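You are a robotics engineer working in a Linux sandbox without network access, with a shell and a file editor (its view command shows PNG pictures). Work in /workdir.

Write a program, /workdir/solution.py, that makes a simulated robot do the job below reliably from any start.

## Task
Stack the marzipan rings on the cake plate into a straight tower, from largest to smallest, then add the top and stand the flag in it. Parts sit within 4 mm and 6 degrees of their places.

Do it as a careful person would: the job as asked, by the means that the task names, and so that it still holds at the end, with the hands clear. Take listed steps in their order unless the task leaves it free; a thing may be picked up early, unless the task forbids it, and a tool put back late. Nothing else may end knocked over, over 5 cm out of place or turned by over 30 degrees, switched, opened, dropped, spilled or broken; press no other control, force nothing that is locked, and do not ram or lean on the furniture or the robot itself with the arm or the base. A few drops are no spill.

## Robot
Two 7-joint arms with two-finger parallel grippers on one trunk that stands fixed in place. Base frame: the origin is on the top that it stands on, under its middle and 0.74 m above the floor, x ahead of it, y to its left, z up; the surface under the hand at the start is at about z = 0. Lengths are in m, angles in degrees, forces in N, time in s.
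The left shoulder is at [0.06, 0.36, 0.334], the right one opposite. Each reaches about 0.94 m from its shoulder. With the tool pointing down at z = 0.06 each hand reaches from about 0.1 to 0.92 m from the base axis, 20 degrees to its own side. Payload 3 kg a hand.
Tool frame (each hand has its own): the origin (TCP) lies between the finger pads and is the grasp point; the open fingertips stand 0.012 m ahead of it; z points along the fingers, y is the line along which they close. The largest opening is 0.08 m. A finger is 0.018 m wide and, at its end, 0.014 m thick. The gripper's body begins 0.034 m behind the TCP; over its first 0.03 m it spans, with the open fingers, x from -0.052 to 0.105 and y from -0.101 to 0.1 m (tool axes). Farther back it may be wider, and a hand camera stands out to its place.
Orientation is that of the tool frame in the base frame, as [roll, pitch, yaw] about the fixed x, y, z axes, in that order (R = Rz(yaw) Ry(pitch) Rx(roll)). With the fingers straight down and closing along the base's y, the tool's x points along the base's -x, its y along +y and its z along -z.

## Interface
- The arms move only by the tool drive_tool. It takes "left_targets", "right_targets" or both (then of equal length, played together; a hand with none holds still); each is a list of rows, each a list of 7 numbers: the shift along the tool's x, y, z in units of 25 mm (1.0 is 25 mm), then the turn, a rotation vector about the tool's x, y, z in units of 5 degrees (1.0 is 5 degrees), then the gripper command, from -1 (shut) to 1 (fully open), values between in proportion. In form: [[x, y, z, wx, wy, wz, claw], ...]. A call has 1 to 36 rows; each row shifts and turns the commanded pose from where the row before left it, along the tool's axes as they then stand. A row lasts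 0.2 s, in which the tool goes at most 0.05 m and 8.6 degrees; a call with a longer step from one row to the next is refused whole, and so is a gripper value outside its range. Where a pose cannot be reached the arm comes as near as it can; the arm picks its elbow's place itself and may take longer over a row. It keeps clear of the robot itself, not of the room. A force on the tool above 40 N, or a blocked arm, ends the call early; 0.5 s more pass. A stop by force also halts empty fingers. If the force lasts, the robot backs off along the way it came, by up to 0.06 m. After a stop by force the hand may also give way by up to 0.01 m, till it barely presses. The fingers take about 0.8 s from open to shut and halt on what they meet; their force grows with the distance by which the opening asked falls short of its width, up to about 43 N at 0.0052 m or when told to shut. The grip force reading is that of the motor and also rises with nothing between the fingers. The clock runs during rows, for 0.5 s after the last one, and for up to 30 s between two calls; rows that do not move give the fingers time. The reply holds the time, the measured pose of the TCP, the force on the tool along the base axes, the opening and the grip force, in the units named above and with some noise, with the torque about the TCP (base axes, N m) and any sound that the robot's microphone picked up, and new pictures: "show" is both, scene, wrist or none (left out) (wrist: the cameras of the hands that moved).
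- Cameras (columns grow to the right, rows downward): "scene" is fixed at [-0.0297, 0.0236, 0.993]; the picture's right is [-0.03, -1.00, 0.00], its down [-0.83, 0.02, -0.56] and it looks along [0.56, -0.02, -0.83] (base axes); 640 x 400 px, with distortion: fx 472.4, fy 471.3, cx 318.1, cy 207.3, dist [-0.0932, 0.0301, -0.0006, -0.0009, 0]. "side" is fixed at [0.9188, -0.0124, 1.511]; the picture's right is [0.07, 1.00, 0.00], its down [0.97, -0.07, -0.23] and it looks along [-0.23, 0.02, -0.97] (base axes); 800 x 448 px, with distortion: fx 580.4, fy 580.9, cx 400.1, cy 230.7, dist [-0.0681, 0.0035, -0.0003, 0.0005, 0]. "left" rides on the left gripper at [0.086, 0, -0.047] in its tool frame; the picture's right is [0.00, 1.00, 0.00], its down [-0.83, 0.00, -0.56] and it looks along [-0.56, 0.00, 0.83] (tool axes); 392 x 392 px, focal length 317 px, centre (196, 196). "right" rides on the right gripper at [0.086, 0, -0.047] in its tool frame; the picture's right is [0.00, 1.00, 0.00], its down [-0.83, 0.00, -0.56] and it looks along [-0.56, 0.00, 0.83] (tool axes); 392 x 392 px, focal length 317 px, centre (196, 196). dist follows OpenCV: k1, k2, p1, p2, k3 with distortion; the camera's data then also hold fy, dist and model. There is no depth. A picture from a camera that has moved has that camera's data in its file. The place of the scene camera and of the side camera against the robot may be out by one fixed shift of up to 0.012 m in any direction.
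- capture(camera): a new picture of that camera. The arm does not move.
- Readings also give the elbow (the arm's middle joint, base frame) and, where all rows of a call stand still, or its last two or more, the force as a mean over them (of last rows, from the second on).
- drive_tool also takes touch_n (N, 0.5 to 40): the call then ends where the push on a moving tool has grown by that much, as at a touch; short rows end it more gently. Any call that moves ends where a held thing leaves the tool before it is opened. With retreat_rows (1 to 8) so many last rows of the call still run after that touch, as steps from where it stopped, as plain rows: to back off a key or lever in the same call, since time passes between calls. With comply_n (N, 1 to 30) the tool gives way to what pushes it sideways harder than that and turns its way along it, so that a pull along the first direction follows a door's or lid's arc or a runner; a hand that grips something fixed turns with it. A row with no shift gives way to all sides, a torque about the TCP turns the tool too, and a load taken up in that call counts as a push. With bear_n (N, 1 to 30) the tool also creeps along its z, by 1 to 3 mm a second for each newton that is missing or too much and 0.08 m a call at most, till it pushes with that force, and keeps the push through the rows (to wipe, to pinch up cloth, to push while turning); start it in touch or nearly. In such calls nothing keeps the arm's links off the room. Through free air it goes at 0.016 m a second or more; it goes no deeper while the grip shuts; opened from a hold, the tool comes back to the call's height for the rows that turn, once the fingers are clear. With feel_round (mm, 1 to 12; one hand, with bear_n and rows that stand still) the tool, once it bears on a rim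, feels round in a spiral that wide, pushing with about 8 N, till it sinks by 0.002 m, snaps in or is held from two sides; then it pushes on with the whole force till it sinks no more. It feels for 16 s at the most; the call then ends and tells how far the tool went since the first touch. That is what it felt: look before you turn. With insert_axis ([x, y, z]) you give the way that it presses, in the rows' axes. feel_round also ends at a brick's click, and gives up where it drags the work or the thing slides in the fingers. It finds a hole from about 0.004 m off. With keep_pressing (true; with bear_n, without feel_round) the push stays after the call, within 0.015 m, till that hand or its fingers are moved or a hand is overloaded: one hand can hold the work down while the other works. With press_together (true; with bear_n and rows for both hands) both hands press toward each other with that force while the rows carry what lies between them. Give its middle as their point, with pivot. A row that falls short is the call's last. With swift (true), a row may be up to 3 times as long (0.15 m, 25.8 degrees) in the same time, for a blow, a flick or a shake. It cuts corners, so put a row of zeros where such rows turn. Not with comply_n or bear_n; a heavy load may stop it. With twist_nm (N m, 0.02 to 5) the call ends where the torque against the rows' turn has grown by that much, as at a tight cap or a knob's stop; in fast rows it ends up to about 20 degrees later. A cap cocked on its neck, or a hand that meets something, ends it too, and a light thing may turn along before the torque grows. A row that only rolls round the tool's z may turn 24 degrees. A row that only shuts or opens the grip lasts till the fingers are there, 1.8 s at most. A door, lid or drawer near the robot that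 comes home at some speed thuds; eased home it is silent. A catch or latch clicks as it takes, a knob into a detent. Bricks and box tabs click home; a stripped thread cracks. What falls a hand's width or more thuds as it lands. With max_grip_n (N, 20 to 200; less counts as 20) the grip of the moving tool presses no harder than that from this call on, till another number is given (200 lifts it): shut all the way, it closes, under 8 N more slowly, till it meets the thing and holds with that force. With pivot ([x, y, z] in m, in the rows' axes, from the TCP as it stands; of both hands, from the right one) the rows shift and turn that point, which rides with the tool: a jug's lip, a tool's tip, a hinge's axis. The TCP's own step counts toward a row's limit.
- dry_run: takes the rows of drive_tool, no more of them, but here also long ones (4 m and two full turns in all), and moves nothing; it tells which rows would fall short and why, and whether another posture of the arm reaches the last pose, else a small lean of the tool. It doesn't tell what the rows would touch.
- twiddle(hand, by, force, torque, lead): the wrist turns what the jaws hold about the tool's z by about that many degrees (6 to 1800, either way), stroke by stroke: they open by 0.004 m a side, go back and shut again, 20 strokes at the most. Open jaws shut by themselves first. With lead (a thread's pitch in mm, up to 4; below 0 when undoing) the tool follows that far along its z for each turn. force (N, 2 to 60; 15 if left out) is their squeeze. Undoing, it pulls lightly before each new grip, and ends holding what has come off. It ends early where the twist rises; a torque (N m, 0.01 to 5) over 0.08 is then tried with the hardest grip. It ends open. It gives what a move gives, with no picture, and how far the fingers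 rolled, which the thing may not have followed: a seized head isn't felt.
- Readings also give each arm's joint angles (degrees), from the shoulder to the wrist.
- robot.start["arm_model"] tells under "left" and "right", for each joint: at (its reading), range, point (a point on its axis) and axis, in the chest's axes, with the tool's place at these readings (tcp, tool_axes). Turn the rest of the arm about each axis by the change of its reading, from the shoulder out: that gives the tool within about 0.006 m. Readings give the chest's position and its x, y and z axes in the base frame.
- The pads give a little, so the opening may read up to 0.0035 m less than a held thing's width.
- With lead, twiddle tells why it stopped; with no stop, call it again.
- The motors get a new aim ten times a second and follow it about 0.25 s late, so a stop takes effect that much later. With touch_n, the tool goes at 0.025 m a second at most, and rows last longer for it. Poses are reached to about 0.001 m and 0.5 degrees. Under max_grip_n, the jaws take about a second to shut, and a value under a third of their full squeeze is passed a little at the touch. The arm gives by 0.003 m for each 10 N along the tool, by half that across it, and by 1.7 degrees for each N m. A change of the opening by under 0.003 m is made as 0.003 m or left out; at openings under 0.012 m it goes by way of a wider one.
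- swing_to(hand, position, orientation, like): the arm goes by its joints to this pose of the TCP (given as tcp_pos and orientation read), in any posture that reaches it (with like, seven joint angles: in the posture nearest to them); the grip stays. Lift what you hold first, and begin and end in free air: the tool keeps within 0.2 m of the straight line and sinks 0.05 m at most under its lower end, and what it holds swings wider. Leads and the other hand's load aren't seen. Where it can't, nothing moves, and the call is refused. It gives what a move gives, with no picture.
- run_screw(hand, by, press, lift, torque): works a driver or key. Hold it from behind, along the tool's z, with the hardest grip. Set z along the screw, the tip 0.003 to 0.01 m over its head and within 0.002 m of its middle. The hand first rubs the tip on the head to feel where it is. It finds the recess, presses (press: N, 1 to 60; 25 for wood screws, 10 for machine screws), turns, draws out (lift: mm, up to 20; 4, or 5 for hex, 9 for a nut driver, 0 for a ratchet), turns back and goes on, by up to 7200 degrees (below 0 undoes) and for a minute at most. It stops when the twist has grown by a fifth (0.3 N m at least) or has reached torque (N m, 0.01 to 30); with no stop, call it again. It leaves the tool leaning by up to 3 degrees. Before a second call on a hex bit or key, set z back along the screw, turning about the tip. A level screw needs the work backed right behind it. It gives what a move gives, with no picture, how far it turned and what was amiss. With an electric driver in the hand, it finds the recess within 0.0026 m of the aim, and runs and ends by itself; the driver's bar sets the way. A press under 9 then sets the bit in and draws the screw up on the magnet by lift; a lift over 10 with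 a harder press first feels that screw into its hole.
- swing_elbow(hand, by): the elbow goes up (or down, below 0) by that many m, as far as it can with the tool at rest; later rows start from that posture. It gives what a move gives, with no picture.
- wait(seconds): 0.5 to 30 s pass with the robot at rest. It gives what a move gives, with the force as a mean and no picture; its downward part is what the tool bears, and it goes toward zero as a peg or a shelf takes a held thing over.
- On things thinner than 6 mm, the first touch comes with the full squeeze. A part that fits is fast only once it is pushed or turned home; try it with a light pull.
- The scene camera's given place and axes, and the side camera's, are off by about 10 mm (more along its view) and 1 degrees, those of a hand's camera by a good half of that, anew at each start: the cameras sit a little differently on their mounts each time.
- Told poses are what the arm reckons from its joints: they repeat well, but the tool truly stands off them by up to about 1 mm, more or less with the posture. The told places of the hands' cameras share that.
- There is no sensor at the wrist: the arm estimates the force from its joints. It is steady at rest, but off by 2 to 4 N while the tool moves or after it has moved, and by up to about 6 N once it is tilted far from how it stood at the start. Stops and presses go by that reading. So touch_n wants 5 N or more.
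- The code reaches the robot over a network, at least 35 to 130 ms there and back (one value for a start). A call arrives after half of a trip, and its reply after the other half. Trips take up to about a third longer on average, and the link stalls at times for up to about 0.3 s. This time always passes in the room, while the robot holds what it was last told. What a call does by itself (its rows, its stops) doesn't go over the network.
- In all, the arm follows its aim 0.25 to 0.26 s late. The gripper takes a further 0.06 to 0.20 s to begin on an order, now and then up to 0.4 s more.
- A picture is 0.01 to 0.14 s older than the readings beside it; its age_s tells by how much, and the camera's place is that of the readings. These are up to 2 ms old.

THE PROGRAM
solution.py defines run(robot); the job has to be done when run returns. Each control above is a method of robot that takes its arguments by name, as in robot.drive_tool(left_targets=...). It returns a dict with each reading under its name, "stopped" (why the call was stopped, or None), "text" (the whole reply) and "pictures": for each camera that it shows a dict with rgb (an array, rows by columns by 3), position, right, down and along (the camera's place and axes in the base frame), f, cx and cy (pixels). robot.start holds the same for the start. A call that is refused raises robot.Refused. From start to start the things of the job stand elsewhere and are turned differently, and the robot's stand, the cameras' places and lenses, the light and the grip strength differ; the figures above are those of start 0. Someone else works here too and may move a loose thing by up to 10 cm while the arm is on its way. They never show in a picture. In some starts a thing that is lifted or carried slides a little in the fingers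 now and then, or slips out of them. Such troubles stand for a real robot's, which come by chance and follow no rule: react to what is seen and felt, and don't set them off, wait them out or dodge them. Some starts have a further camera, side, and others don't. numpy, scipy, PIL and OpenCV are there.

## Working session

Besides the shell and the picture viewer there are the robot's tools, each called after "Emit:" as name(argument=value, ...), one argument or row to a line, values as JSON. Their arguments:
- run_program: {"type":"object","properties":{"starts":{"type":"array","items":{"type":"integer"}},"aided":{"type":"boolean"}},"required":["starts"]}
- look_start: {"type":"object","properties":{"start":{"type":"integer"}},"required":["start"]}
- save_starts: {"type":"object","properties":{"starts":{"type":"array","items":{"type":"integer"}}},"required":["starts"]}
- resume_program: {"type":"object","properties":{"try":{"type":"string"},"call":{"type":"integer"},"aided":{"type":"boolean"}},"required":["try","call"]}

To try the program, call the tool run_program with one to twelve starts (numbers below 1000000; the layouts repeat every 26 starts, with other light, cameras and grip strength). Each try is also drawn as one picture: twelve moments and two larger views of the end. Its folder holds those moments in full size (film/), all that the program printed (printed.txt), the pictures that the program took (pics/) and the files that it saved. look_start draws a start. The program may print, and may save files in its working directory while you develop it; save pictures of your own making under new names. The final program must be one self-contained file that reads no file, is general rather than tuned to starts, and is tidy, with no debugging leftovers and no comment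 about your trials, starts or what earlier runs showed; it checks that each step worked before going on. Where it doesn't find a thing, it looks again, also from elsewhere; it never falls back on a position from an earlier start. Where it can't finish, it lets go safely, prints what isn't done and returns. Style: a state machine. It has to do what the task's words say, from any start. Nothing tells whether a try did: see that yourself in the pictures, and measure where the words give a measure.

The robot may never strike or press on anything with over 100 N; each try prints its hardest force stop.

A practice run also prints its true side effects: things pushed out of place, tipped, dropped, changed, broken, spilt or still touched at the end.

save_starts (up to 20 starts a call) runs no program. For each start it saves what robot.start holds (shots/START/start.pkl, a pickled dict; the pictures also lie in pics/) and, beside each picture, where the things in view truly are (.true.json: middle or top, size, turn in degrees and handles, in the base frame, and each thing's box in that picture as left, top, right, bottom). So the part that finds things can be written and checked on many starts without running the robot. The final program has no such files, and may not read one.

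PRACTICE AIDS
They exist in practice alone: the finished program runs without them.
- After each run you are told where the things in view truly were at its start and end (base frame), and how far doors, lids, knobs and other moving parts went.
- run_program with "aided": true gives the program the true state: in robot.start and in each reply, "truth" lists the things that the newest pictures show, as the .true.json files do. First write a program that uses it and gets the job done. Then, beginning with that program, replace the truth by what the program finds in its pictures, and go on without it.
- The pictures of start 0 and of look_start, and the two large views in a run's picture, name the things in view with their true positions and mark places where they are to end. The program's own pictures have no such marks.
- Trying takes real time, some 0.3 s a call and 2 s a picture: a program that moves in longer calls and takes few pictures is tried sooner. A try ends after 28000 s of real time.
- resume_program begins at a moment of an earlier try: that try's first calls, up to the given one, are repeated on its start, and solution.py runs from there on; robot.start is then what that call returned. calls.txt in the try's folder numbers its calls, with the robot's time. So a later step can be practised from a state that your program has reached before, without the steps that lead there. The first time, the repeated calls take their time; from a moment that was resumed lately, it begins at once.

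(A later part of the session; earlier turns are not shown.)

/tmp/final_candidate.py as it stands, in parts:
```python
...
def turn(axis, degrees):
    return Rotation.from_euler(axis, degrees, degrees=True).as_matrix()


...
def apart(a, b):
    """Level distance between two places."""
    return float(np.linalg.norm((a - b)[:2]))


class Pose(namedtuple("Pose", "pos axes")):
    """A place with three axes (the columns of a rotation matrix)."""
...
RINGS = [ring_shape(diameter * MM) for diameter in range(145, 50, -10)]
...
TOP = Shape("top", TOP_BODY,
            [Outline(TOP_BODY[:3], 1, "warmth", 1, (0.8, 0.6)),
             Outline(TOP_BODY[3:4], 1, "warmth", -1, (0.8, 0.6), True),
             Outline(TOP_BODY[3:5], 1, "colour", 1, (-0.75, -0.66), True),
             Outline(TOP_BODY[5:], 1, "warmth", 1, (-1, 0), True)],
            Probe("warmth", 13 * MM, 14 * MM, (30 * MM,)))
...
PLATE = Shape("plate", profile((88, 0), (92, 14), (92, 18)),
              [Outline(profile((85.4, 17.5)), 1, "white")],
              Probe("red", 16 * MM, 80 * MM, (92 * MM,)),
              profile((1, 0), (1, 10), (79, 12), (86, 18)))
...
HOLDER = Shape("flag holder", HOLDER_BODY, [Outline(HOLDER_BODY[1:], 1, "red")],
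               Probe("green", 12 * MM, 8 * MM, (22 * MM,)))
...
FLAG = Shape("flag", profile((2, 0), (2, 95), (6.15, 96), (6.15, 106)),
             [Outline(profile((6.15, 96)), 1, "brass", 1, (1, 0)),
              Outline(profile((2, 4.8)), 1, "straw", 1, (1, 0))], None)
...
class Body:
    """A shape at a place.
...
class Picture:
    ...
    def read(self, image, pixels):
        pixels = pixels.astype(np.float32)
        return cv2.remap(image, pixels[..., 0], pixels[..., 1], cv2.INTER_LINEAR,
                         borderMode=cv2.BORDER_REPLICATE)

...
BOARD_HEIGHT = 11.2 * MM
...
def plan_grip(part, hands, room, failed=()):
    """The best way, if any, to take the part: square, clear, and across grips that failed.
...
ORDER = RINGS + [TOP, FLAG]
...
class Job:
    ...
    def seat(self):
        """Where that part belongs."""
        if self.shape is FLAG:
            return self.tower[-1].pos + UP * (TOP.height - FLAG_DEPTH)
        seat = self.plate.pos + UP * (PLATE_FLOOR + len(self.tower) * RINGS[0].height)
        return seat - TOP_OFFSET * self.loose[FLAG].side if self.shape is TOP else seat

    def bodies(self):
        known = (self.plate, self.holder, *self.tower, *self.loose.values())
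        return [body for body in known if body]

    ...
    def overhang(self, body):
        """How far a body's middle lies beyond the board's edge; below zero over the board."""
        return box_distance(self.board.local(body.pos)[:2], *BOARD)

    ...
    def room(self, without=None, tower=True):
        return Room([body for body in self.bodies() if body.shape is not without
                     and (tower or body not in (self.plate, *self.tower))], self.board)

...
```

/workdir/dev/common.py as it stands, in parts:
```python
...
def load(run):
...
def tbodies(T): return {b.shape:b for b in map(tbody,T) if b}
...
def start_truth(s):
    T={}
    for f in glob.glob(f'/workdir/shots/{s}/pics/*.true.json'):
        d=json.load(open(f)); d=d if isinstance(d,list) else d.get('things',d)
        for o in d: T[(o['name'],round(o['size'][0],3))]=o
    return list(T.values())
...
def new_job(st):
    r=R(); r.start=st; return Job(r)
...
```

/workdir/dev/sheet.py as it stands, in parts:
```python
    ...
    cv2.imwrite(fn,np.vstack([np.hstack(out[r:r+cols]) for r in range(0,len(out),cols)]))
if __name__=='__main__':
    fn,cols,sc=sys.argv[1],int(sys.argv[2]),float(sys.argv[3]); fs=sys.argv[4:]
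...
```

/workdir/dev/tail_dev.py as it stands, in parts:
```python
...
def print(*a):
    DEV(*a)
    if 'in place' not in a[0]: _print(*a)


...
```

Emit:
run_program(
  starts=[1000,1001,1002,1003,1004,1005,1006,1007,1008,1009,1010,1011],
)

```text
start 1000: the program ran to its end; ended at 481 s after 179 calls; force stops 0; side effects: none; picture: runs/039_start1000/film.png
truly, at the start (base frame, m): blue-rimmed cake plate middle [0.624, 0.017, 0.02], turned 89.0 degrees; marzipan ring middle [0.516, -0.342, 0.02], turned -84.0 degrees; marzipan ring middle [0.581, 0.202, 0.02], turned 89.0 degrees; marzipan ring middle [0.757, -0.389, 0.02], turned -99.0 degrees; marzipan ring middle [0.579, 0.409, 0.02], turned 7.0 degrees; marzipan ring middle [0.657, -0.183, 0.02], turned 104.0 degrees; marzipan ring middle [0.832, 0.423, 0.018], turned -83.0 degrees; marzipan ring middle [0.796, -0.216, 0.02], turned 73.0 degrees; marzipan ring middle [0.747, 0.245, 0.02], turned 89.0 degrees; marzipan ring middle [0.793, -0.11, 0.02], turned 89.0 degrees; marzipan ring middle [0.732, 0.462, 0.015], turned -100.0 degrees; marzipan top middle [0.812, -0.032, 0.024], turned 143.0 degrees; cake flag middle [0.795, 0.086, 0.064], turned 89.0 degrees; ring cake leaflet middle [0.333, 0.067, 0.133], turned 79.0 degrees; cake board middle [0.669, 0.016, 0.013], turned 89.0 degrees
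truly, at the end (base frame, m): blue-rimmed cake plate middle [0.624, 0.017, 0.02], turned 89.0 degrees; marzipan ring middle [0.624, 0.017, 0.031], turned -83.0 degrees; marzipan ring middle [0.624, 0.018, 0.048], turned 74.0 degrees; marzipan ring middle [0.624, 0.016, 0.065], turned -98.0 degrees; marzipan ring middle [0.624, 0.016, 0.082], turned 23.0 degrees; marzipan ring middle [0.624, 0.017, 0.099], turned 105.0 degrees; marzipan ring middle [0.624, 0.016, 0.116], turned -84.0 degrees; marzipan ring middle [0.624, 0.016, 0.133], turned 71.0 degrees; marzipan ring middle [0.625, 0.017, 0.15], turned 91.0 degrees; marzipan ring middle [0.625, 0.017, 0.167], turned 89.0 degrees; marzipan ring middle [0.625, 0.018, 0.184], turned -100.0 degrees; marzipan top middle [0.747, 0.011, 0.024], turned 144.0 degrees; cake flag middle [0.795, 0.086, 0.064], turned 89.0 degrees
145 mm ring: in place, 0.3 mm and 0.2 degrees off
135 mm ring: in place, 1.8 mm and 0.2 degrees off
125 mm ring: in place, 1.4 mm and 0.1 degrees off
115 mm ring: in place, 0.2 mm and 0.1 degrees off
105 mm ring: in place, 0.3 mm and 0.1 degrees off
95 mm ring: in place, 0.3 mm and 0.0 degrees off
85 mm ring: in place, 0.6 mm and 0.0 degrees off
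75 mm ring: in place, 0.7 mm and 0.0 degrees off
65 mm ring: in place, 0.8 mm and 0.0 degrees off
55 mm ring: in place, 1.1 mm and 0.0 degrees off
top: the two views of it disagree
top: the top is no longer where it was
top: there is no room to take it
top: there is no room to take it
top: there is no room to take it
top: there is no room to take it
top: there is no room to take it
top: there is no room to take it
top: there is no room to take it
top: there is no room to take it
Not done: top, flag

start 1001: the program ran to its end; ended at 467 s after 188 calls; force stops 0; side effects: none; picture: runs/039_start1001/film.png
truly, at the start (base frame, m): blue-rimmed cake plate middle [0.52, 0.005, 0.02], turned 90.0 degrees; marzipan ring middle [0.48, -0.335, 0.02], turned 90.0 degrees; marzipan ring middle [0.475, 0.19, 0.02], turned 90.0 degrees; marzipan ring middle [0.693, -0.342, 0.02], turned -123.0 degrees; marzipan ring middle [0.402, 0.361, 0.02], turned 10.0 degrees; marzipan ring middle [0.465, -0.175, 0.02], turned 90.0 degrees; marzipan ring middle [0.603, 0.415, 0.02], turned 72.0 degrees; marzipan ring middle [0.62, -0.2, 0.02], turned 90.0 degrees; marzipan ring middle [0.623, 0.267, 0.02], turned -172.0 degrees; marzipan ring middle [0.725, -0.195, 0.02], turned -79.0 degrees; marzipan ring middle [0.72, 0.182, 0.02], turned -179.0 degrees; marzipan top middle [0.684, 0.001, 0.024], turned -113.0 degrees; cake flag middle [0.69, 0.076, 0.064], turned 90.0 degrees; cake board middle [0.565, 0.005, 0.013], turned 90.0 degrees; ring cake leaflet middle [0.245, -0.052, 0.133], turned 100.0 degrees
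truly, at the end (base frame, m): blue-rimmed cake plate middle [0.52, 0.005, 0.02], turned 90.0 degrees; marzipan ring middle [0.521, 0.004, 0.03], turned 90.0 degrees; marzipan ring middle [0.521, 0.005, 0.047], turned 105.0 degrees; marzipan ring middle [0.52, 0.005, 0.064], turned -123.0 degrees; marzipan ring middle [0.52, 0.005, 0.081], turned -6.0 degrees; marzipan ring middle [0.52, 0.005, 0.098], turned 90.0 degrees; marzipan ring middle [0.52, 0.005, 0.115], turned 72.0 degrees; marzipan ring middle [0.521, 0.004, 0.132], turned 89.0 degrees; marzipan ring middle [0.52, 0.007, 0.149], turned -172.0 degrees; marzipan ring middle [0.519, 0.006, 0.166], turned -79.0 degrees; marzipan ring middle [0.52, 0.007, 0.183], turned -179.0 degrees; marzipan top middle [0.52, 0.004, 0.205], turned -114.0 degrees; cake flag middle [0.521, 0.028, 0.248], turned 89.0 degrees
truly, parts that move: gift tray left inner wall turns from 90 (shut) to 0 (open) degrees: -0 at the start, -0 to -0 on the way, -0 at the end
145 mm ring: in place, 1.0 mm and 0.2 degrees off
135 mm ring: in place, 0.4 mm and 0.2 degrees off
125 mm ring: in place, 0.5 mm and 0.2 degrees off
115 mm ring: in place, 0.5 mm and 0.1 degrees off
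105 mm ring: in place, 0.6 mm and 0.1 degrees off
95 mm ring: in place, 0.1 mm and 0.1 degrees off
85 mm ring: in place, 1.3 mm and 0.0 degrees off
75 mm ring: in place, 0.9 mm and 0.0 degrees off
65 mm ring: in place, 0.8 mm and 0.0 degrees off
55 mm ring: in place, 0.3 mm and 0.0 degrees off
top: to be set again, 2.6 mm and 0.0 degrees off
top: in place, 0.4 mm and 0.0 degrees off
flag: in place, 0.8 mm and 3.8 degrees off
The tower is complete.

start 1002: the program ran to its end; ended at 480 s after 187 calls; force stops 0; side effects: none; picture: runs/039_start1002/film.png
truly, at the start (base frame, m): blue-rimmed cake plate middle [0.523, -0.065, 0.02], turned 92.0 degrees; marzipan ring middle [0.462, -0.397, 0.02], turned -177.0 degrees; marzipan ring middle [0.471, 0.118, 0.02], turned 92.0 degrees; marzipan ring middle [0.699, -0.432, 0.02], turned -152.0 degrees; marzipan ring middle [0.398, 0.328, 0.018], turned -89.0 degrees; marzipan ring middle [0.475, -0.247, 0.02], turned 92.0 degrees; marzipan ring middle [0.668, 0.348, 0.02], turned 178.0 degrees; marzipan ring middle [0.631, -0.266, 0.02], turned 92.0 degrees; marzipan ring middle [0.605, 0.215, 0.02], turned -68.0 degrees; marzipan ring middle [0.736, -0.283, 0.02], turned -74.0 degrees; marzipan ring middle [0.723, 0.203, 0.02], turned 69.0 degrees; marzipan top middle [0.747, 0.099, 0.019], turned -171.0 degrees; cake flag middle [0.69, 0.013, 0.064], turned 92.0 degrees; cake board middle [0.568, -0.063, 0.013], turned 92.0 degrees; ring cake leaflet middle [0.248, -0.012, 0.133], turned 95.0 degrees
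truly, at the end (base frame, m): blue-rimmed cake plate middle [0.523, -0.065, 0.02], turned 92.0 degrees; marzipan ring middle [0.522, -0.065, 0.031], turned -178.0 degrees; marzipan ring middle [0.523, -0.064, 0.048], turned 62.0 degrees; marzipan ring middle [0.523, -0.065, 0.065], turned -152.0 degrees; marzipan ring middle [0.523, -0.064, 0.082], turned -89.0 degrees; marzipan ring middle [0.523, -0.064, 0.099], turned 94.0 degrees; marzipan ring middle [0.523, -0.065, 0.116], turned 177.0 degrees; marzipan ring middle [0.523, -0.065, 0.133], turned 92.0 degrees; marzipan ring middle [0.523, -0.065, 0.15], turned -69.0 degrees; marzipan ring middle [0.522, -0.065, 0.167], turned -74.0 degrees; marzipan ring middle [0.522, -0.063, 0.184], turned 69.0 degrees; marzipan top middle [0.524, -0.066, 0.205], turned 160.0 degrees; cake flag middle [0.523, -0.043, 0.248], turned 92.0 degrees
145 mm ring: the two views of it disagree
145 mm ring: in place, 0.2 mm and 0.2 degrees off
135 mm ring: in place, 1.3 mm and 0.2 degrees off
125 mm ring: in place, 0.7 mm and 0.2 degrees off
115 mm ring: in place, 0.7 mm and 0.1 degrees off
105 mm ring: in place, 0.7 mm and 0.1 degrees off
95 mm ring: in place, 0.4 mm and 0.0 degrees off
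85 mm ring: in place, 0.6 mm and 0.0 degrees off
75 mm ring: in place, 0.0 mm and 0.0 degrees off
65 mm ring: in place, 0.3 mm and 0.0 degrees off
55 mm ring: in place, 0.7 mm and 0.0 degrees off
top: in place, 0.6 mm and 0.0 degrees off
flag: in place, 0.6 mm and 4.2 degrees off
The tower is complete.

start 1003: the program ran to its end; ended at 435 s after 177 calls; force stops 0; side effects: none; picture: runs/039_start1003/film.png
truly, at the start (base frame, m): blue-rimmed cake plate middle [0.526, 0.062, 0.02], turned 90.0 degrees; marzipan ring middle [0.404, -0.297, 0.02], turned 20.0 degrees; marzipan ring middle [0.482, 0.247, 0.02], turned 90.0 degrees; marzipan ring middle [0.64, -0.36, 0.02], turned -4.0 degrees; marzipan ring middle [0.457, 0.453, 0.02], turned 14.0 degrees; marzipan ring middle [0.49, -0.114, 0.02], turned 63.0 degrees; marzipan ring middle [0.625, 0.403, 0.02], turned -160.0 degrees; marzipan ring middle [0.679, -0.187, 0.02], turned -46.0 degrees; marzipan ring middle [0.647, 0.291, 0.02], turned 90.0 degrees; marzipan ring middle [0.696, -0.064, 0.02], turned 90.0 degrees; marzipan ring middle [0.747, 0.295, 0.018], turned -7.0 degrees; marzipan top middle [0.703, 0.02, 0.024], turned -13.0 degrees; cake flag middle [0.697, 0.132, 0.064], turned 90.0 degrees; cake board middle [0.571, 0.062, 0.013], turned 90.0 degrees
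truly, at the end (base frame, m): blue-rimmed cake plate middle [0.526, 0.062, 0.02], turned 90.0 degrees; marzipan ring middle [0.526, 0.061, 0.031], turned 20.0 degrees; marzipan ring middle [0.526, 0.062, 0.048], turned 90.0 degrees; marzipan ring middle [0.527, 0.062, 0.065], turned -4.0 degrees; marzipan ring middle [0.527, 0.062, 0.082], turned 14.0 degrees; marzipan ring middle [0.527, 0.061, 0.099], turned 64.0 degrees; marzipan ring middle [0.526, 0.062, 0.116], turned -161.0 degrees; marzipan ring middle [0.526, 0.061, 0.133], turned -47.0 degrees; marzipan ring middle [0.527, 0.061, 0.15], turned 92.0 degrees; marzipan ring middle [0.527, 0.061, 0.167], turned 92.0 degrees; marzipan ring middle [0.528, 0.062, 0.184], turned -8.0 degrees; marzipan top middle [0.527, 0.06, 0.205], turned -13.0 degrees; cake flag middle [0.527, 0.084, 0.248], turned 89.0 degrees
truly, parts that move: settle lid turns from 0 (shut) to 97 (open) degrees: -0 at the start, -0 to -0 on the way, -0 at the end
145 mm ring: in place, 0.7 mm and 0.3 degrees off
135 mm ring: in place, 0.4 mm and 0.1 degrees off
125 mm ring: in place, 0.8 mm and 0.2 degrees off
115 mm ring: in place, 0.6 mm and 0.0 degrees off
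105 mm ring: in place, 0.6 mm and 0.2 degrees off
95 mm ring: in place, 0.2 mm and 0.0 degrees off
85 mm ring: in place, 0.9 mm and 0.1 degrees off
75 mm ring: in place, 1.1 mm and 0.0 degrees off
65 mm ring: in place, 0.5 mm and 0.0 degrees off
55 mm ring: in place, 1.7 mm and 0.0 degrees off
top: in place, 1.1 mm and 0.0 degrees off
flag: in place, 0.6 mm and 3.8 degrees off
The tower is complete.

start 1004: the program ran to its end; ended at 520 s after 197 calls; force stops 0; side effects: none; picture: runs/039_start1004/film.png
truly, at the start (base frame, m): blue-rimmed cake plate middle [0.47, 0.055, 0.02], turned 90.0 degrees; marzipan ring middle [0.422, -0.337, 0.02], turned 64.0 degrees; marzipan ring middle [0.437, 0.268, 0.02], turned 84.0 degrees; marzipan ring middle [0.627, -0.381, 0.018], turned 112.0 degrees; marzipan ring middle [0.392, 0.487, 0.019], turned 15.0 degrees; marzipan ring middle [0.403, -0.137, 0.02], turned 46.0 degrees; marzipan ring middle [0.6, 0.493, 0.018], turned 90.0 degrees; marzipan ring middle [0.57, -0.15, 0.02], turned 90.0 degrees; marzipan ring middle [0.661, 0.283, 0.02], turned 39.0 degrees; marzipan ring middle [0.669, -0.139, 0.02], turned -6.0 degrees; marzipan ring middle [0.625, 0.19, 0.02], turned 90.0 degrees; marzipan top middle [0.695, -0.054, 0.02], turned -154.0 degrees; cake flag middle [0.64, 0.126, 0.064], turned 90.0 degrees; cake board middle [0.515, 0.055, 0.013], turned 90.0 degrees; ring cake leaflet middle [0.22, 0.055, 0.133], turned 90.0 degrees
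truly, at the end (base frame, m): blue-rimmed cake plate middle [0.47, 0.055, 0.02], turned 90.0 degrees; marzipan ring middle [0.469, 0.054, 0.031], turned 66.0 degrees; marzipan ring middle [0.471, 0.055, 0.048], turned 84.0 degrees; marzipan ring middle [0.469, 0.055, 0.065], turned 111.0 degrees; marzipan ring middle [0.47, 0.056, 0.082], turned 16.0 degrees; marzipan ring middle [0.47, 0.055, 0.099], turned 46.0 degrees; marzipan ring middle [0.471, 0.055, 0.116], turned 94.0 degrees; marzipan ring middle [0.471, 0.054, 0.133], turned 91.0 degrees; marzipan ring middle [0.473, 0.055, 0.15], turned 38.0 degrees; marzipan ring middle [0.473, 0.055, 0.167], turned -7.0 degrees; marzipan ring middle [0.471, 0.055, 0.184], turned 90.0 degrees; marzipan top middle [0.471, 0.054, 0.205], turned -158.0 degrees; cake flag middle [0.471, 0.078, 0.248], turned 90.0 degrees
truly, parts that move: gift tray left inner wall turns from 90 (shut) to 0 (open) degrees: -0 at the start, -0 to -0 on the way, -0 at the end; settle lid turns from 0 (shut) to 97 (open) degrees: -0 at the start, -0 to -0 on the way, -0 at the end
145 mm ring: in place, 1.2 mm and 0.2 degrees off
135 mm ring: in place, 0.7 mm and 0.2 degrees off
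125 mm ring: in place, 0.7 mm and 0.1 degrees off
115 mm ring: in place, 1.1 mm and 0.1 degrees off
105 mm ring: in place, 0.8 mm and 0.1 degrees off
95 mm ring: in place, 0.7 mm and 0.1 degrees off
85 mm ring: in place, 0.1 mm and 0.0 degrees off
75 mm ring: in place, 0.9 mm and 0.0 degrees off
65 mm ring: in place, 0.5 mm and 0.0 degrees off
55 mm ring: to be set again, 2.6 mm and 0.0 degrees off
55 mm ring: in place, 0.6 mm and 0.0 degrees off
top: in place, 1.6 mm and 0.0 degrees off
flag: in place, 0.5 mm and 3.4 degrees off
The tower is complete.

start 1005: the program ran to its end; ended at 477 s after 196 calls; force stops 0; side effects: none; picture: runs/039_start1005/film.png
truly, at the start (base frame, m): blue-rimmed cake plate middle [0.52, -0.003, 0.02], turned 88.0 degrees; marzipan ring middle [0.398, -0.355, 0.02], turned -79.0 degrees; marzipan ring middle [0.48, 0.183, 0.02], turned 88.0 degrees; marzipan ring middle [0.628, -0.406, 0.02], turned 91.0 degrees; marzipan ring middle [0.473, 0.417, 0.02], turned 175.0 degrees; marzipan ring middle [0.474, -0.199, 0.02], turned 91.0 degrees; marzipan ring middle [0.634, 0.36, 0.02], turned 53.0 degrees; marzipan ring middle [0.614, -0.211, 0.02], turned 88.0 degrees; marzipan ring middle [0.609, 0.219, 0.02], turned -179.0 degrees; marzipan ring middle [0.686, -0.132, 0.02], turned 88.0 degrees; marzipan ring middle [0.708, 0.245, 0.02], turned -7.0 degrees; marzipan top middle [0.647, 0.126, 0.024], turned -18.0 degrees; cake flag middle [0.692, 0.064, 0.064], turned 88.0 degrees; cake board middle [0.565, -0.004, 0.013], turned 88.0 degrees; ring cake leaflet middle [0.229, 0.053, 0.133], turned 81.0 degrees
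truly, at the end (base frame, m): blue-rimmed cake plate middle [0.52, -0.003, 0.02], turned 88.0 degrees; marzipan ring middle [0.519, -0.003, 0.031], turned -79.0 degrees; marzipan ring middle [0.52, -0.003, 0.048], turned 89.0 degrees; marzipan ring middle [0.519, -0.003, 0.065], turned 91.0 degrees; marzipan ring middle [0.52, -0.003, 0.082], turned 139.0 degrees; marzipan ring middle [0.52, -0.003, 0.099], turned 92.0 degrees; marzipan ring middle [0.52, -0.003, 0.116], turned 56.0 degrees; marzipan ring middle [0.519, -0.003, 0.133], turned 90.0 degrees; marzipan ring middle [0.52, -0.003, 0.15], turned 180.0 degrees; marzipan ring middle [0.52, -0.003, 0.167], turned 90.0 degrees; marzipan ring middle [0.521, -0.003, 0.184], turned -5.0 degrees; marzipan top middle [0.521, -0.005, 0.205], turned -15.0 degrees; cake flag middle [0.522, 0.018, 0.248], turned 88.0 degrees
truly, parts that move: settle lid turns from 0 (shut) to 97 (open) degrees: -0 at the start, -0 to -0 on the way, -0 at the end
145 mm ring: to be set again, 2.9 mm and 0.2 degrees off
145 mm ring: in place, 0.4 mm and 0.3 degrees off
135 mm ring: in place, 0.5 mm and 0.2 degrees off
125 mm ring: in place, 0.4 mm and 0.1 degrees off
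115 mm ring: it slipped out of the fingers
115 mm ring: in place, 0.7 mm and 0.2 degrees off
105 mm ring: in place, 0.5 mm and 0.0 degrees off
95 mm ring: the two views of it disagree
95 mm ring: in place, 0.4 mm and 0.1 degrees off
85 mm ring: in place, 0.8 mm and 0.0 degrees off
75 mm ring: in place, 0.4 mm and 0.1 degrees off
65 mm ring: in place, 0.6 mm and 0.0 degrees off
55 mm ring: in place, 1.1 mm and 0.0 degrees off
top: in place, 0.8 mm and 0.0 degrees off
flag: in place, 0.9 mm and 3.0 degrees off
The tower is complete.

start 1006: the program ran to its end; ended at 438 s after 173 calls; force stops 0; side effects: none; picture: runs/039_start1006/film.png
truly, at the start (base frame, m): blue-rimmed cake plate middle [0.473, -0.012, 0.02], turned 90.0 degrees; marzipan ring middle [0.401, -0.359, 0.02], turned -175.0 degrees; marzipan ring middle [0.426, 0.173, 0.02], turned 90.0 degrees; marzipan ring middle [0.586, -0.444, 0.019], turned 10.0 degrees; marzipan ring middle [0.458, 0.412, 0.02], turned 154.0 degrees; marzipan ring middle [0.419, -0.192, 0.02], turned 90.0 degrees; marzipan ring middle [0.623, 0.427, 0.018], turned 155.0 degrees; marzipan ring middle [0.562, -0.273, 0.02], turned 156.0 degrees; marzipan ring middle [0.673, 0.24, 0.02], turned 21.0 degrees; marzipan ring middle [0.679, -0.182, 0.02], turned -115.0 degrees; marzipan ring middle [0.692, 0.127, 0.018], turned -93.0 degrees; marzipan top middle [0.644, -0.014, 0.024], turned -172.0 degrees; cake flag middle [0.642, 0.061, 0.064], turned 90.0 degrees; cake board middle [0.518, -0.011, 0.013], turned 90.0 degrees
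truly, at the end (base frame, m): blue-rimmed cake plate middle [0.473, -0.012, 0.02], turned 90.0 degrees; marzipan ring middle [0.472, -0.012, 0.031], turned -176.0 degrees; marzipan ring middle [0.473, -0.011, 0.048], turned 61.0 degrees; marzipan ring middle [0.473, -0.011, 0.065], turned 10.0 degrees; marzipan ring middle [0.472, -0.011, 0.082], turned 154.0 degrees; marzipan ring middle [0.472, -0.012, 0.099], turned 90.0 degrees; marzipan ring middle [0.473, -0.012, 0.116], turned 152.0 degrees; marzipan ring middle [0.473, -0.012, 0.133], turned 157.0 degrees; marzipan ring middle [0.473, -0.012, 0.15], turned 22.0 degrees; marzipan ring middle [0.473, -0.012, 0.167], turned -113.0 degrees; marzipan ring middle [0.473, -0.012, 0.184], turned -126.0 degrees; marzipan top middle [0.473, -0.014, 0.205], turned -170.0 degrees; cake flag middle [0.472, 0.01, 0.248], turned 90.0 degrees
145 mm ring: in place, 0.5 mm and 0.2 degrees off
135 mm ring: in place, 1.5 mm and 0.1 degrees off
125 mm ring: in place, 0.6 mm and 0.2 degrees off
115 mm ring: in place, 0.8 mm and 0.0 degrees off
105 mm ring: in place, 1.2 mm and 0.1 degrees off
95 mm ring: in place, 0.7 mm and 0.0 degrees off
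85 mm ring: in place, 0.3 mm and 0.1 degrees off
75 mm ring: in place, 0.7 mm and 0.0 degrees off
65 mm ring: in place, 0.7 mm and 0.0 degrees off
55 mm ring: in place, 0.9 mm and 0.0 degrees off
top: in place, 0.7 mm and 0.0 degrees off
flag: in place, 0.3 mm and 3.2 degrees off
The tower is complete.

start 1007: the program ran to its end; ended at 477 s after 183 calls; force stops 0; side effects: none; picture: runs/039_start1007/film.png
truly, at the start (base frame, m): blue-rimmed cake plate middle [0.473, 0.014, 0.02], turned 88.0 degrees; marzipan ring middle [0.337, -0.341, 0.019], turned 169.0 degrees; marzipan ring middle [0.434, 0.201, 0.02], turned 88.0 degrees; marzipan ring middle [0.569, -0.405, 0.02], turned 178.0 degrees; marzipan ring middle [0.369, 0.406, 0.02], turned -164.0 degrees; marzipan ring middle [0.413, -0.164, 0.02], turned 88.0 degrees; marzipan ring middle [0.56, 0.386, 0.02], turned -87.0 degrees; marzipan ring middle [0.567, -0.193, 0.02], turned 88.0 degrees; marzipan ring middle [0.681, 0.245, 0.02], turned -81.0 degrees; marzipan ring middle [0.679, -0.233, 0.02], turned -15.0 degrees; marzipan ring middle [0.666, 0.367, 0.02], turned 130.0 degrees; marzipan top middle [0.669, -0.059, 0.024], turned -154.0 degrees; cake flag middle [0.645, 0.08, 0.064], turned 88.0 degrees; cake board middle [0.518, 0.013, 0.013], turned 88.0 degrees
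truly, at the end (base frame, m): blue-rimmed cake plate middle [0.473, 0.014, 0.02], turned 88.0 degrees; marzipan ring middle [0.473, 0.015, 0.031], turned 142.0 degrees; marzipan ring middle [0.473, 0.013, 0.048], turned 103.0 degrees; marzipan ring middle [0.473, 0.015, 0.065], turned 179.0 degrees; marzipan ring middle [0.473, 0.014, 0.082], turned -166.0 degrees; marzipan ring middle [0.472, 0.014, 0.099], turned 88.0 degrees; marzipan ring middle [0.474, 0.014, 0.116], turned -88.0 degrees; marzipan ring middle [0.473, 0.014, 0.133], turned 89.0 degrees; marzipan ring middle [0.473, 0.016, 0.15], turned -81.0 degrees; marzipan ring middle [0.473, 0.016, 0.167], turned -14.0 degrees; marzipan ring middle [0.473, 0.015, 0.184], turned 130.0 degrees; marzipan top middle [0.474, 0.014, 0.205], turned -154.0 degrees; cake flag middle [0.474, 0.037, 0.248], turned 88.0 degrees
truly, parts that move: settle lid turns from 0 (shut) to 97 (open) degrees: -0 at the start, -0 to -0 on the way, -0 at the end
145 mm ring: it slipped out of the fingers
145 mm ring: in place, 0.5 mm and 0.4 degrees off
135 mm ring: in place, 0.9 mm and 0.2 degrees off
125 mm ring: in place, 0.4 mm and 0.2 degrees off
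115 mm ring: in place, 0.5 mm and 0.1 degrees off
105 mm ring: in place, 0.7 mm and 0.1 degrees off
95 mm ring: in place, 1.2 mm and 0.1 degrees off
85 mm ring: in place, 0.8 mm and 0.1 degrees off
75 mm ring: in place, 0.4 mm and 0.0 degrees off
65 mm ring: in place, 0.6 mm and 0.0 degrees off
55 mm ring: in place, 1.2 mm and 0.0 degrees off
top: in place, 0.9 mm and 0.0 degrees off
flag: in place, 0.5 mm and 3.8 degrees off
The tower is complete.

start 1008: the program ran to its end; ended at 446 s after 185 calls; force stops 0; side effects: none; picture: runs/039_start1008/film.png
truly, at the start (base frame, m): blue-rimmed cake plate middle [0.469, 0.055, 0.02], turned 91.0 degrees; marzipan ring middle [0.386, -0.281, 0.02], turned -4.0 degrees; marzipan ring middle [0.422, 0.24, 0.02], turned 91.0 degrees; marzipan ring middle [0.623, -0.355, 0.02], turned -176.0 degrees; marzipan ring middle [0.351, 0.411, 0.02], turned -90.0 degrees; marzipan ring middle [0.416, -0.125, 0.02], turned 91.0 degrees; marzipan ring middle [0.539, 0.377, 0.02], turned 88.0 degrees; marzipan ring middle [0.677, -0.201, 0.02], turned 64.0 degrees; marzipan ring middle [0.548, 0.239, 0.02], turned 95.0 degrees; marzipan ring middle [0.573, -0.141, 0.02], turned -180.0 degrees; marzipan ring middle [0.69, 0.307, 0.017], turned -31.0 degrees; marzipan top middle [0.699, 0.028, 0.019], turned -162.0 degrees; cake flag middle [0.639, 0.128, 0.064], turned 91.0 degrees; cake board middle [0.514, 0.056, 0.013], turned 91.0 degrees; ring cake leaflet middle [0.2, 0.028, 0.133], turned 92.0 degrees
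truly, at the end (base frame, m): blue-rimmed cake plate middle [0.469, 0.055, 0.02], turned 91.0 degrees; marzipan ring middle [0.469, 0.054, 0.03], turned -4.0 degrees; marzipan ring middle [0.469, 0.056, 0.047], turned 105.0 degrees; marzipan ring middle [0.47, 0.056, 0.064], turned -176.0 degrees; marzipan ring middle [0.47, 0.055, 0.081], turned -91.0 degrees; marzipan ring middle [0.469, 0.055, 0.098], turned 91.0 degrees; marzipan ring middle [0.47, 0.056, 0.115], turned 88.0 degrees; marzipan ring middle [0.469, 0.055, 0.132], turned 64.0 degrees; marzipan ring middle [0.469, 0.056, 0.149], turned 95.0 degrees; marzipan ring middle [0.469, 0.056, 0.166], turned -180.0 degrees; marzipan ring middle [0.471, 0.055, 0.183], turned -60.0 degrees; marzipan top middle [0.47, 0.054, 0.205], turned -179.0 degrees; cake flag middle [0.47, 0.077, 0.248], turned 91.0 degrees
145 mm ring: it slipped out of the fingers
145 mm ring: in place, 1.1 mm and 0.3 degrees off
135 mm ring: in place, 1.2 mm and 0.2 degrees off
125 mm ring: in place, 0.6 mm and 0.1 degrees off
115 mm ring: in place, 0.2 mm and 0.1 degrees off
105 mm ring: in place, 0.1 mm and 0.1 degrees off
95 mm ring: in place, 0.7 mm and 0.0 degrees off
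85 mm ring: in place, 0.9 mm and 0.0 degrees off
75 mm ring: in place, 0.4 mm and 0.0 degrees off
65 mm ring: in place, 0.8 mm and 0.0 degrees off
55 mm ring: in place, 1.7 mm and 0.0 degrees off
top: in place, 1.2 mm and 0.0 degrees off
flag: in place, 0.3 mm and 3.6 degrees off
The tower is complete.

start 1009: the program ran to its end; ended at 482 s after 190 calls; force stops 0; side effects: none; picture: runs/039_start1009/film.png
truly, at the start (base frame, m): blue-rimmed cake plate middle [0.48, 0.004, 0.02], turned 89.0 degrees; marzipan ring middle [0.392, -0.349, 0.02], turned -154.0 degrees; marzipan ring middle [0.437, 0.189, 0.02], turned 89.0 degrees; marzipan ring middle [0.606, -0.374, 0.02], turned 77.0 degrees; marzipan ring middle [0.345, 0.356, 0.017], turned 78.0 degrees; marzipan ring middle [0.423, -0.176, 0.02], turned 89.0 degrees; marzipan ring middle [0.54, 0.401, 0.02], turned -91.0 degrees; marzipan ring middle [0.578, -0.202, 0.02], turned 89.0 degrees; marzipan ring middle [0.609, 0.276, 0.02], turned 168.0 degrees; marzipan ring middle [0.682, -0.193, 0.02], turned 158.0 degrees; marzipan ring middle [0.66, -0.084, 0.02], turned 176.0 degrees; marzipan top middle [0.664, -0.009, 0.024], turned 150.0 degrees; cake flag middle [0.651, 0.073, 0.064], turned 89.0 degrees; cake board middle [0.525, 0.003, 0.013], turned 89.0 degrees
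truly, at the end (base frame, m): blue-rimmed cake plate middle [0.48, 0.004, 0.02], turned 89.0 degrees; marzipan ring middle [0.48, 0.003, 0.031], turned -151.0 degrees; marzipan ring middle [0.48, 0.004, 0.048], turned 106.0 degrees; marzipan ring middle [0.479, 0.004, 0.065], turned 77.0 degrees; marzipan ring middle [0.48, 0.002, 0.082], turned 78.0 degrees; marzipan ring middle [0.479, 0.004, 0.099], turned 93.0 degrees; marzipan ring middle [0.479, 0.004, 0.116], turned -90.0 degrees; marzipan ring middle [0.48, 0.003, 0.133], turned 90.0 degrees; marzipan ring middle [0.48, 0.005, 0.15], turned 167.0 degrees; marzipan ring middle [0.48, 0.002, 0.167], turned 158.0 degrees; marzipan ring middle [0.48, 0.002, 0.184], turned 175.0 degrees; marzipan top middle [0.481, 0.002, 0.205], turned 150.0 degrees; cake flag middle [0.482, 0.026, 0.248], turned 86.0 degrees
truly, parts that move: settle lid turns from 0 (shut) to 97 (open) degrees: -0 at the start, -0 to -0 on the way, -0 at the end
145 mm ring: in place, 0.5 mm and 0.3 degrees off
135 mm ring: in place, 0.2 mm and 0.2 degrees off
125 mm ring: in place, 0.3 mm and 0.2 degrees off
115 mm ring: in place, 1.8 mm and 0.1 degrees off
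105 mm ring: it slipped out of the fingers
105 mm ring: in place, 0.9 mm and 0.1 degrees off
95 mm ring: in place, 0.9 mm and 0.1 degrees off
85 mm ring: in place, 0.7 mm and 0.0 degrees off
75 mm ring: in place, 1.3 mm and 0.0 degrees off
65 mm ring: in place, 0.8 mm and 0.0 degrees off
55 mm ring: in place, 0.8 mm and 0.0 degrees off
top: in place, 0.8 mm and 0.0 degrees off
flag: in place, 0.8 mm and 3.7 degrees off
The tower is complete.

start 1010: the program ran to its end; ended at 517 s after 201 calls; force stops 0; side effects: none; picture: runs/039_start1010/film.png
truly, at the start (base frame, m): blue-rimmed cake plate middle [0.474, -0.064, 0.02], turned 88.0 degrees; marzipan ring middle [0.419, -0.454, 0.02], turned 104.0 degrees; marzipan ring middle [0.435, 0.122, 0.02], turned 88.0 degrees; marzipan ring middle [0.636, -0.464, 0.02], turned -34.0 degrees; marzipan ring middle [0.431, 0.362, 0.02], turned -82.0 degrees; marzipan ring middle [0.413, -0.242, 0.02], turned 88.0 degrees; marzipan ring middle [0.634, 0.335, 0.02], turned -17.0 degrees; marzipan ring middle [0.534, -0.241, 0.02], turned 95.0 degrees; marzipan ring middle [0.601, 0.162, 0.02], turned 88.0 degrees; marzipan ring middle [0.686, -0.198, 0.019], turned 1.0 degrees; marzipan ring middle [0.633, 0.066, 0.02], turned 88.0 degrees; marzipan top middle [0.698, -0.114, 0.02], turned 130.0 degrees; cake flag middle [0.646, 0.001, 0.064], turned 88.0 degrees; cake board middle [0.519, -0.066, 0.013], turned 88.0 degrees; ring cake leaflet middle [0.176, -0.025, 0.133], turned 92.0 degrees
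truly, at the end (base frame, m): blue-rimmed cake plate middle [0.474, -0.064, 0.02], turned 88.0 degrees; marzipan ring middle [0.474, -0.064, 0.031], turned 104.0 degrees; marzipan ring middle [0.474, -0.064, 0.048], turned 58.0 degrees; marzipan ring middle [0.473, -0.064, 0.065], turned -34.0 degrees; marzipan ring middle [0.474, -0.064, 0.082], turned -83.0 degrees; marzipan ring middle [0.474, -0.064, 0.099], turned 87.0 degrees; marzipan ring middle [0.473, -0.065, 0.116], turned -17.0 degrees; marzipan ring middle [0.473, -0.065, 0.133], turned 95.0 degrees; marzipan ring middle [0.474, -0.064, 0.15], turned 91.0 degrees; marzipan ring middle [0.474, -0.065, 0.167], turned 2.0 degrees; marzipan ring middle [0.474, -0.065, 0.184], turned 73.0 degrees; marzipan top middle [0.473, -0.065, 0.205], turned 163.0 degrees; cake flag middle [0.474, -0.042, 0.248], turned 87.0 degrees
truly, parts that move: settle lid turns from 0 (shut) to 97 (open) degrees: -0 at the start, -0 to -0 on the way, -0 at the end
145 mm ring: in place, 0.4 mm and 0.2 degrees off
135 mm ring: in place, 0.9 mm and 0.2 degrees off
125 mm ring: it slipped out of the fingers
125 mm ring: it slipped out of the fingers
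125 mm ring: in place, 0.8 mm and 0.1 degrees off
115 mm ring: in place, 0.3 mm and 0.1 degrees off
105 mm ring: in place, 0.5 mm and 0.0 degrees off
95 mm ring: in place, 0.8 mm and 0.1 degrees off
85 mm ring: in place, 0.6 mm and 0.0 degrees off
75 mm ring: in place, 0.7 mm and 0.0 degrees off
65 mm ring: in place, 0.9 mm and 0.0 degrees off
55 mm ring: in place, 1.0 mm and 0.0 degrees off
top: in place, 0.1 mm and 0.0 degrees off
flag: in place, 0.4 mm and 4.4 degrees off
The tower is complete.

start 1011: the program ran to its end; ended at 422 s after 176 calls; force stops 0; side effects: none; picture: runs/039_start1011/film.png
truly, at the start (base frame, m): blue-rimmed cake plate middle [0.463, 0.035, 0.02], turned 89.0 degrees; marzipan ring middle [0.393, -0.329, 0.02], turned 165.0 degrees; marzipan ring middle [0.433, 0.268, 0.02], turned -77.0 degrees; marzipan ring middle [0.637, -0.303, 0.02], turned -3.0 degrees; marzipan ring middle [0.458, 0.468, 0.019], turned 36.0 degrees; marzipan ring middle [0.406, -0.144, 0.02], turned 89.0 degrees; marzipan ring middle [0.648, 0.395, 0.02], turned -9.0 degrees; marzipan ring middle [0.56, -0.171, 0.02], turned 89.0 degrees; marzipan ring middle [0.658, 0.278, 0.02], turned -98.0 degrees; marzipan ring middle [0.654, -0.106, 0.02], turned 10.0 degrees; marzipan ring middle [0.564, 0.246, 0.02], turned -13.0 degrees; marzipan top middle [0.627, 0.034, 0.024], turned 40.0 degrees; cake flag middle [0.634, 0.104, 0.064], turned 89.0 degrees; cake board middle [0.508, 0.035, 0.013], turned 89.0 degrees
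truly, at the end (base frame, m): blue-rimmed cake plate middle [0.463, 0.035, 0.02], turned 89.0 degrees; marzipan ring middle [0.462, 0.035, 0.031], turned 165.0 degrees; marzipan ring middle [0.463, 0.036, 0.048], turned -77.0 degrees; marzipan ring middle [0.463, 0.035, 0.065], turned -3.0 degrees; marzipan ring middle [0.463, 0.035, 0.082], turned 37.0 degrees; marzipan ring middle [0.462, 0.035, 0.099], turned 90.0 degrees; marzipan ring middle [0.463, 0.036, 0.116], turned -7.0 degrees; marzipan ring middle [0.463, 0.035, 0.133], turned 87.0 degrees; marzipan ring middle [0.463, 0.036, 0.15], turned -98.0 degrees; marzipan ring middle [0.463, 0.035, 0.167], turned 10.0 degrees; marzipan ring middle [0.463, 0.035, 0.184], turned -13.0 degrees; marzipan top middle [0.462, 0.034, 0.205], turned 40.0 degrees; cake flag middle [0.463, 0.057, 0.248], turned 88.0 degrees
truly, parts that move: settle lid turns from 0 (shut) to 97 (open) degrees: -0 at the start, -0 to -0 on the way, -0 at the end
145 mm ring: in place, 0.4 mm and 0.2 degrees off
135 mm ring: in place, 0.7 mm and 0.2 degrees off
125 mm ring: in place, 0.7 mm and 0.2 degrees off
115 mm ring: in place, 0.6 mm and 0.1 degrees off
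105 mm ring: in place, 0.7 mm and 0.1 degrees off
95 mm ring: in place, 0.7 mm and 0.1 degrees off
85 mm ring: the two views of it disagree
85 mm ring: in place, 0.1 mm and 0.0 degrees off
75 mm ring: in place, 0.5 mm and 0.0 degrees off
65 mm ring: in place, 0.3 mm and 0.0 degrees off
55 mm ring: in place, 0.8 mm and 0.0 degrees off
top: in place, 0.4 mm and 0.0 degrees off
flag: in place, 0.7 mm and 3.6 degrees off
The tower is complete.
```

View /workdir/runs/039_start1000/film.png

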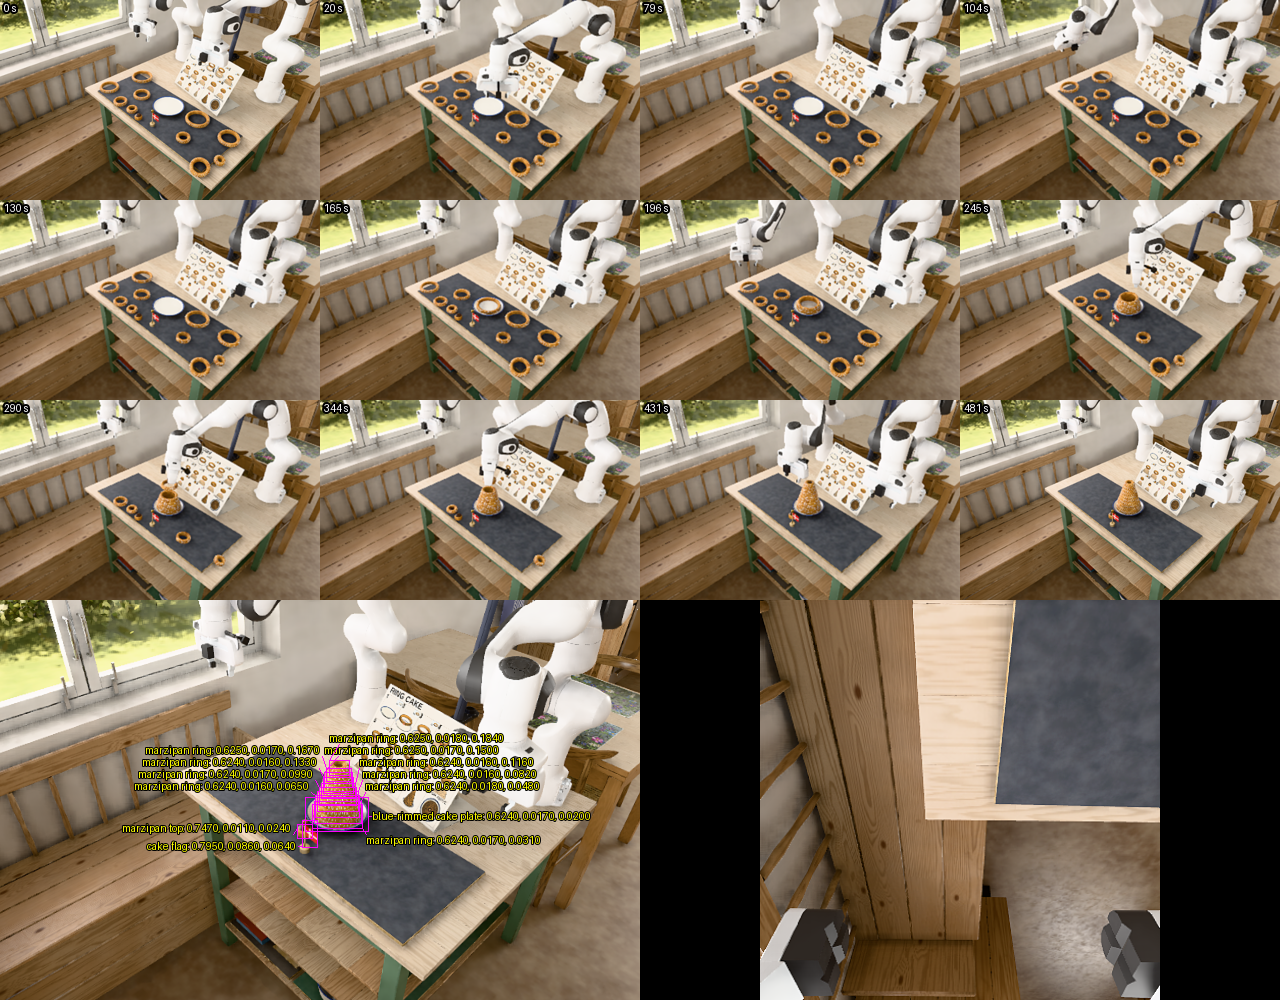

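```bash
cd /workdir; ls runs/039_start1000 ; tail -32 runs/039_start1000/calls.txt | cut -c1-160; cat dev/plantest.py
```

```text
calls.txt
film
film.png
pics
printed.txt
solution.py
148 397.0 s drive_tool
149 402.0 s drive_tool
150 403.9 s drive_tool
151 405.3 s drive_tool
152 406.7 s drive_tool
153 408.2 s drive_tool
154 409.9 s drive_tool
155 414.2 s drive_tool
156 417.7 s drive_tool
157 419.7 s drive_tool
158 422.5 s drive_tool
159 424.5 s drive_tool
160 428.1 s drive_tool
161 431.3 s drive_tool
162 436.7 s drive_tool
163 439.9 s drive_tool
164 442.3 s drive_tool
165 444.8 s drive_tool
166 447.4 s drive_tool
167 450.0 s drive_tool
168 452.6 s drive_tool
169 455.2 s drive_tool
170 457.6 s drive_tool
171 460.1 s drive_tool
172 462.4 s drive_tool
173 465.1 s drive_tool
174 467.4 s drive_tool
175 470.0 s drive_tool
176 472.5 s drive_tool
177 475.1 s drive_tool
178 477.4 s drive_tool
179 480.6 s drive_tool
exec(open('/workdir/dev/common.py').read())
import json
class R: pass
def truth(s):
    T={}
    for f in glob.glob(f'/workdir/shots/{s}/pics/*.true.json'):
        d=json.load(open(f)); d=d if isinstance(d,list) else d.get('things',d)
        for o in d: T[(o['name'],round(o['size'][0],3))]=o
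    return list(T.values())
worst=[]
for s in range(26):
    r=R(); r.start=pickle.load(open(f'/workdir/shots/{s}/start.pkl','rb'))
    J=Job(r); TT=truth(s); T=tbodies(TT); bo=[o for o in TT if 'board' in o['name']][0]
    J.plate=T.pop(PLATE); J.plate.pos[2]=BOARD_HEIGHT; T[FLAG].pos[2]=BOARD_HEIGHT; J.holder=Body(HOLDER,T[FLAG].pos); J.board=Pose(J.holder.pos,turn('z',bo['yaw']-90)); T[FLAG].side=J.board.axes[:,1]
    for sh,b in T.items():
        if b.ttilt>3 and sh is not FLAG:
            l=J.board.local(b.pos)[:2]; d=np.concatenate([BOARD[0]-l,l-BOARD[1]]); k=d.argmax(); out=J.board.axes[:,k%2]*(1 if k>1 else -1)
            m=b.middle; b.axis=unit(UP+np.tan(np.radians(b.ttilt))*out); b.pos=m-b.axis*sh.height/2; b.pos[2]-=b.lowest
        elif sh is not FLAG: b.pos[2]=BOARD_HEIGHT if b.pos[2]>.006 else 0
    J.loose=T; line=f'{s}:'; t0=time.time()
    for h in J.hands: h.pose=h.rest
    for sh in ORDER:
        try:
            b=J.loose[sh]; g=plan_grip(b,J.hands,J.room(sh)); h=g.hand; c=J.room(sh).clearance(*g)
            pitch=np.degrees(np.arcsin((b.frame.axes.T@g.pose.axes)[2,0])); rise=(b.frame.local(g.pose.pos)[2]-hold_for(sh).tips-.012)*1000
            v=plan_view(h,b.middle,.21,h.yaw(g.pose),0,J.room(),J.tower); n1=len(J.room().route(h,v,OPEN,None)); h.pose=v
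            n2=len(J.room().route(h,g.pose.backed(APPROACH),g.opening,None))
            load=J.loose.pop(sh).carried(g.pose,TOOL); h.pose=g.pose.shifted(.035*b.axis); h.gap=hold_for(sh).width
            yaw=plan_placing(h,load,J.seat(),J.room(sh,False)); goal=placing_pose(load,J.seat()+UP*HOVER,yaw)
            w=J.room().route(h,goal,h.gap,load); h.pose=h.rest
            line+=f' | {h.name[0]}{h.twist(g.pose):.0f} c{c*1000:.0f}'+(f' p{pitch:.0f}' if abs(pitch)>1 else '')+(f' r{rise:.0f}' if rise>.5 else '')+(f' T{b.tilt:.0f}' if b.tilt>3 else '')+f' {n1}{n2}{len(w)}'
        except Setback as e: line+=f' | FAIL {sh.name} {e} {b.pos}'; J.loose.pop(sh,None)
        J.tower.append(Body(sh,J.seat()))
    print(line,f'{time.time()-t0:.1f}s')
```

```bash
cd /workdir; cat > dev/feas.py <<'E'
exec(open('/workdir/dev/common.py').read())
def scene(s,shape):
    st=pickle.load(open(f'/workdir/shots/{s}/start.pkl','rb')); J=new_job(st); TT=start_truth(s); T=tbodies(TT)
    bo=[o for o in TT if 'board' in o['name']][0]
    J.plate=T.pop(PLATE); J.plate.pos[2]=BOARD_HEIGHT; T[FLAG].pos[2]=BOARD_HEIGHT; J.holder=Body(HOLDER,T[FLAG].pos); J.board=Pose(J.holder.pos,turn('z',bo['yaw']-90)); T[FLAG].side=J.board.axes[:,1]
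    for b in T.values(): b.pos[2]=BOARD_HEIGHT
    J.loose=T
    for sh in ORDER[:ORDER.index(shape)]: J.tower.append(Body(sh,J.seat())); del J.loose[sh]
    J.sound=len(J.tower)
    return J
def moved(J,shape,rng,lo=.03):
    b=J.loose[shape]
    for _ in range(200):
        a=rng.uniform(0,2*np.pi); p=b.pos+rng.uniform(lo,.1)*np.array([np.cos(a),np.sin(a),0]); c=Body(shape,p)
        if J.overhang(c)<-.005 and all(apart(p,o.pos)>o.shape.radius+shape.radius+.002 for o in J.bodies() if o is not b): return c
if __name__=='__main__':
    rng=np.random.default_rng(1)
    for shape in [TOP,RINGS[9],RINGS[8],RINGS[7]]:
        n=0;bad=[];t0=time.time()
        for s in range(26):
            J=scene(s,shape)
            for k in range(int(sys.argv[1])):
                c=moved(J,shape,rng)
                if not c: continue
                n+=1
                if not plan_grip(c,J.hands,J.room(shape)): bad.append((s,*np.round((c.pos-J.plate.pos)[:2]*1000).astype(int).tolist()))
        print(shape.name,len(bad),'of',n,bad[:14],f'{time.time()-t0:.0f}s')
E
python3 dev/feas.py 8; grep -h "MOVED" runs/0[23]*/dev.txt | grep -v "let_go\|put\|carry\|flag \[" | sed 's/.*cpu=[0-9.]* \([a-z_/]*\) .* MOVED/\1/' | grep "inspect\|search\|calib" | cut -c1-110 | awk '{print $1,$2}' | sort | uniq -c
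```

```text
top 34 of 208 [(0, 151, 12), (2, 137, 85), (3, 133, 39), (6, 131, 70), (6, 114, -16), (6, 129, 76), (9, 119, -7), (10, 168, 104), (10, 179, 118), (10, 210, 46), (10, 179, 124), (12, 114, -38), (12, 114, 17), (12, 146, -21)] 171s
55 mm ring 18 of 208 [(1, 169, 115), (2, 202, 97), (4, 128, 4), (7, 137, 108), (7, 121, 55), (7, 155, 96), (8, 198, 134), (8, 200, 118), (10, 137, 106), (10, 116, 59), (16, 130, 97), (16, 120, 52), (18, 141, 98), (18, 154, 115)] 115s
65 mm ring 0 of 208 [] 38s
75 mm ring 0 of 208 [] 75s
      1 calibrate/look/travel top
      9 inspect/travel 105
      1 inspect/travel 115
      2 inspect/travel 125
      1 inspect/travel 135
      3 inspect/travel 75
      1 inspect/travel 85
      1 inspect/travel 95
      3 inspect/travel side
```

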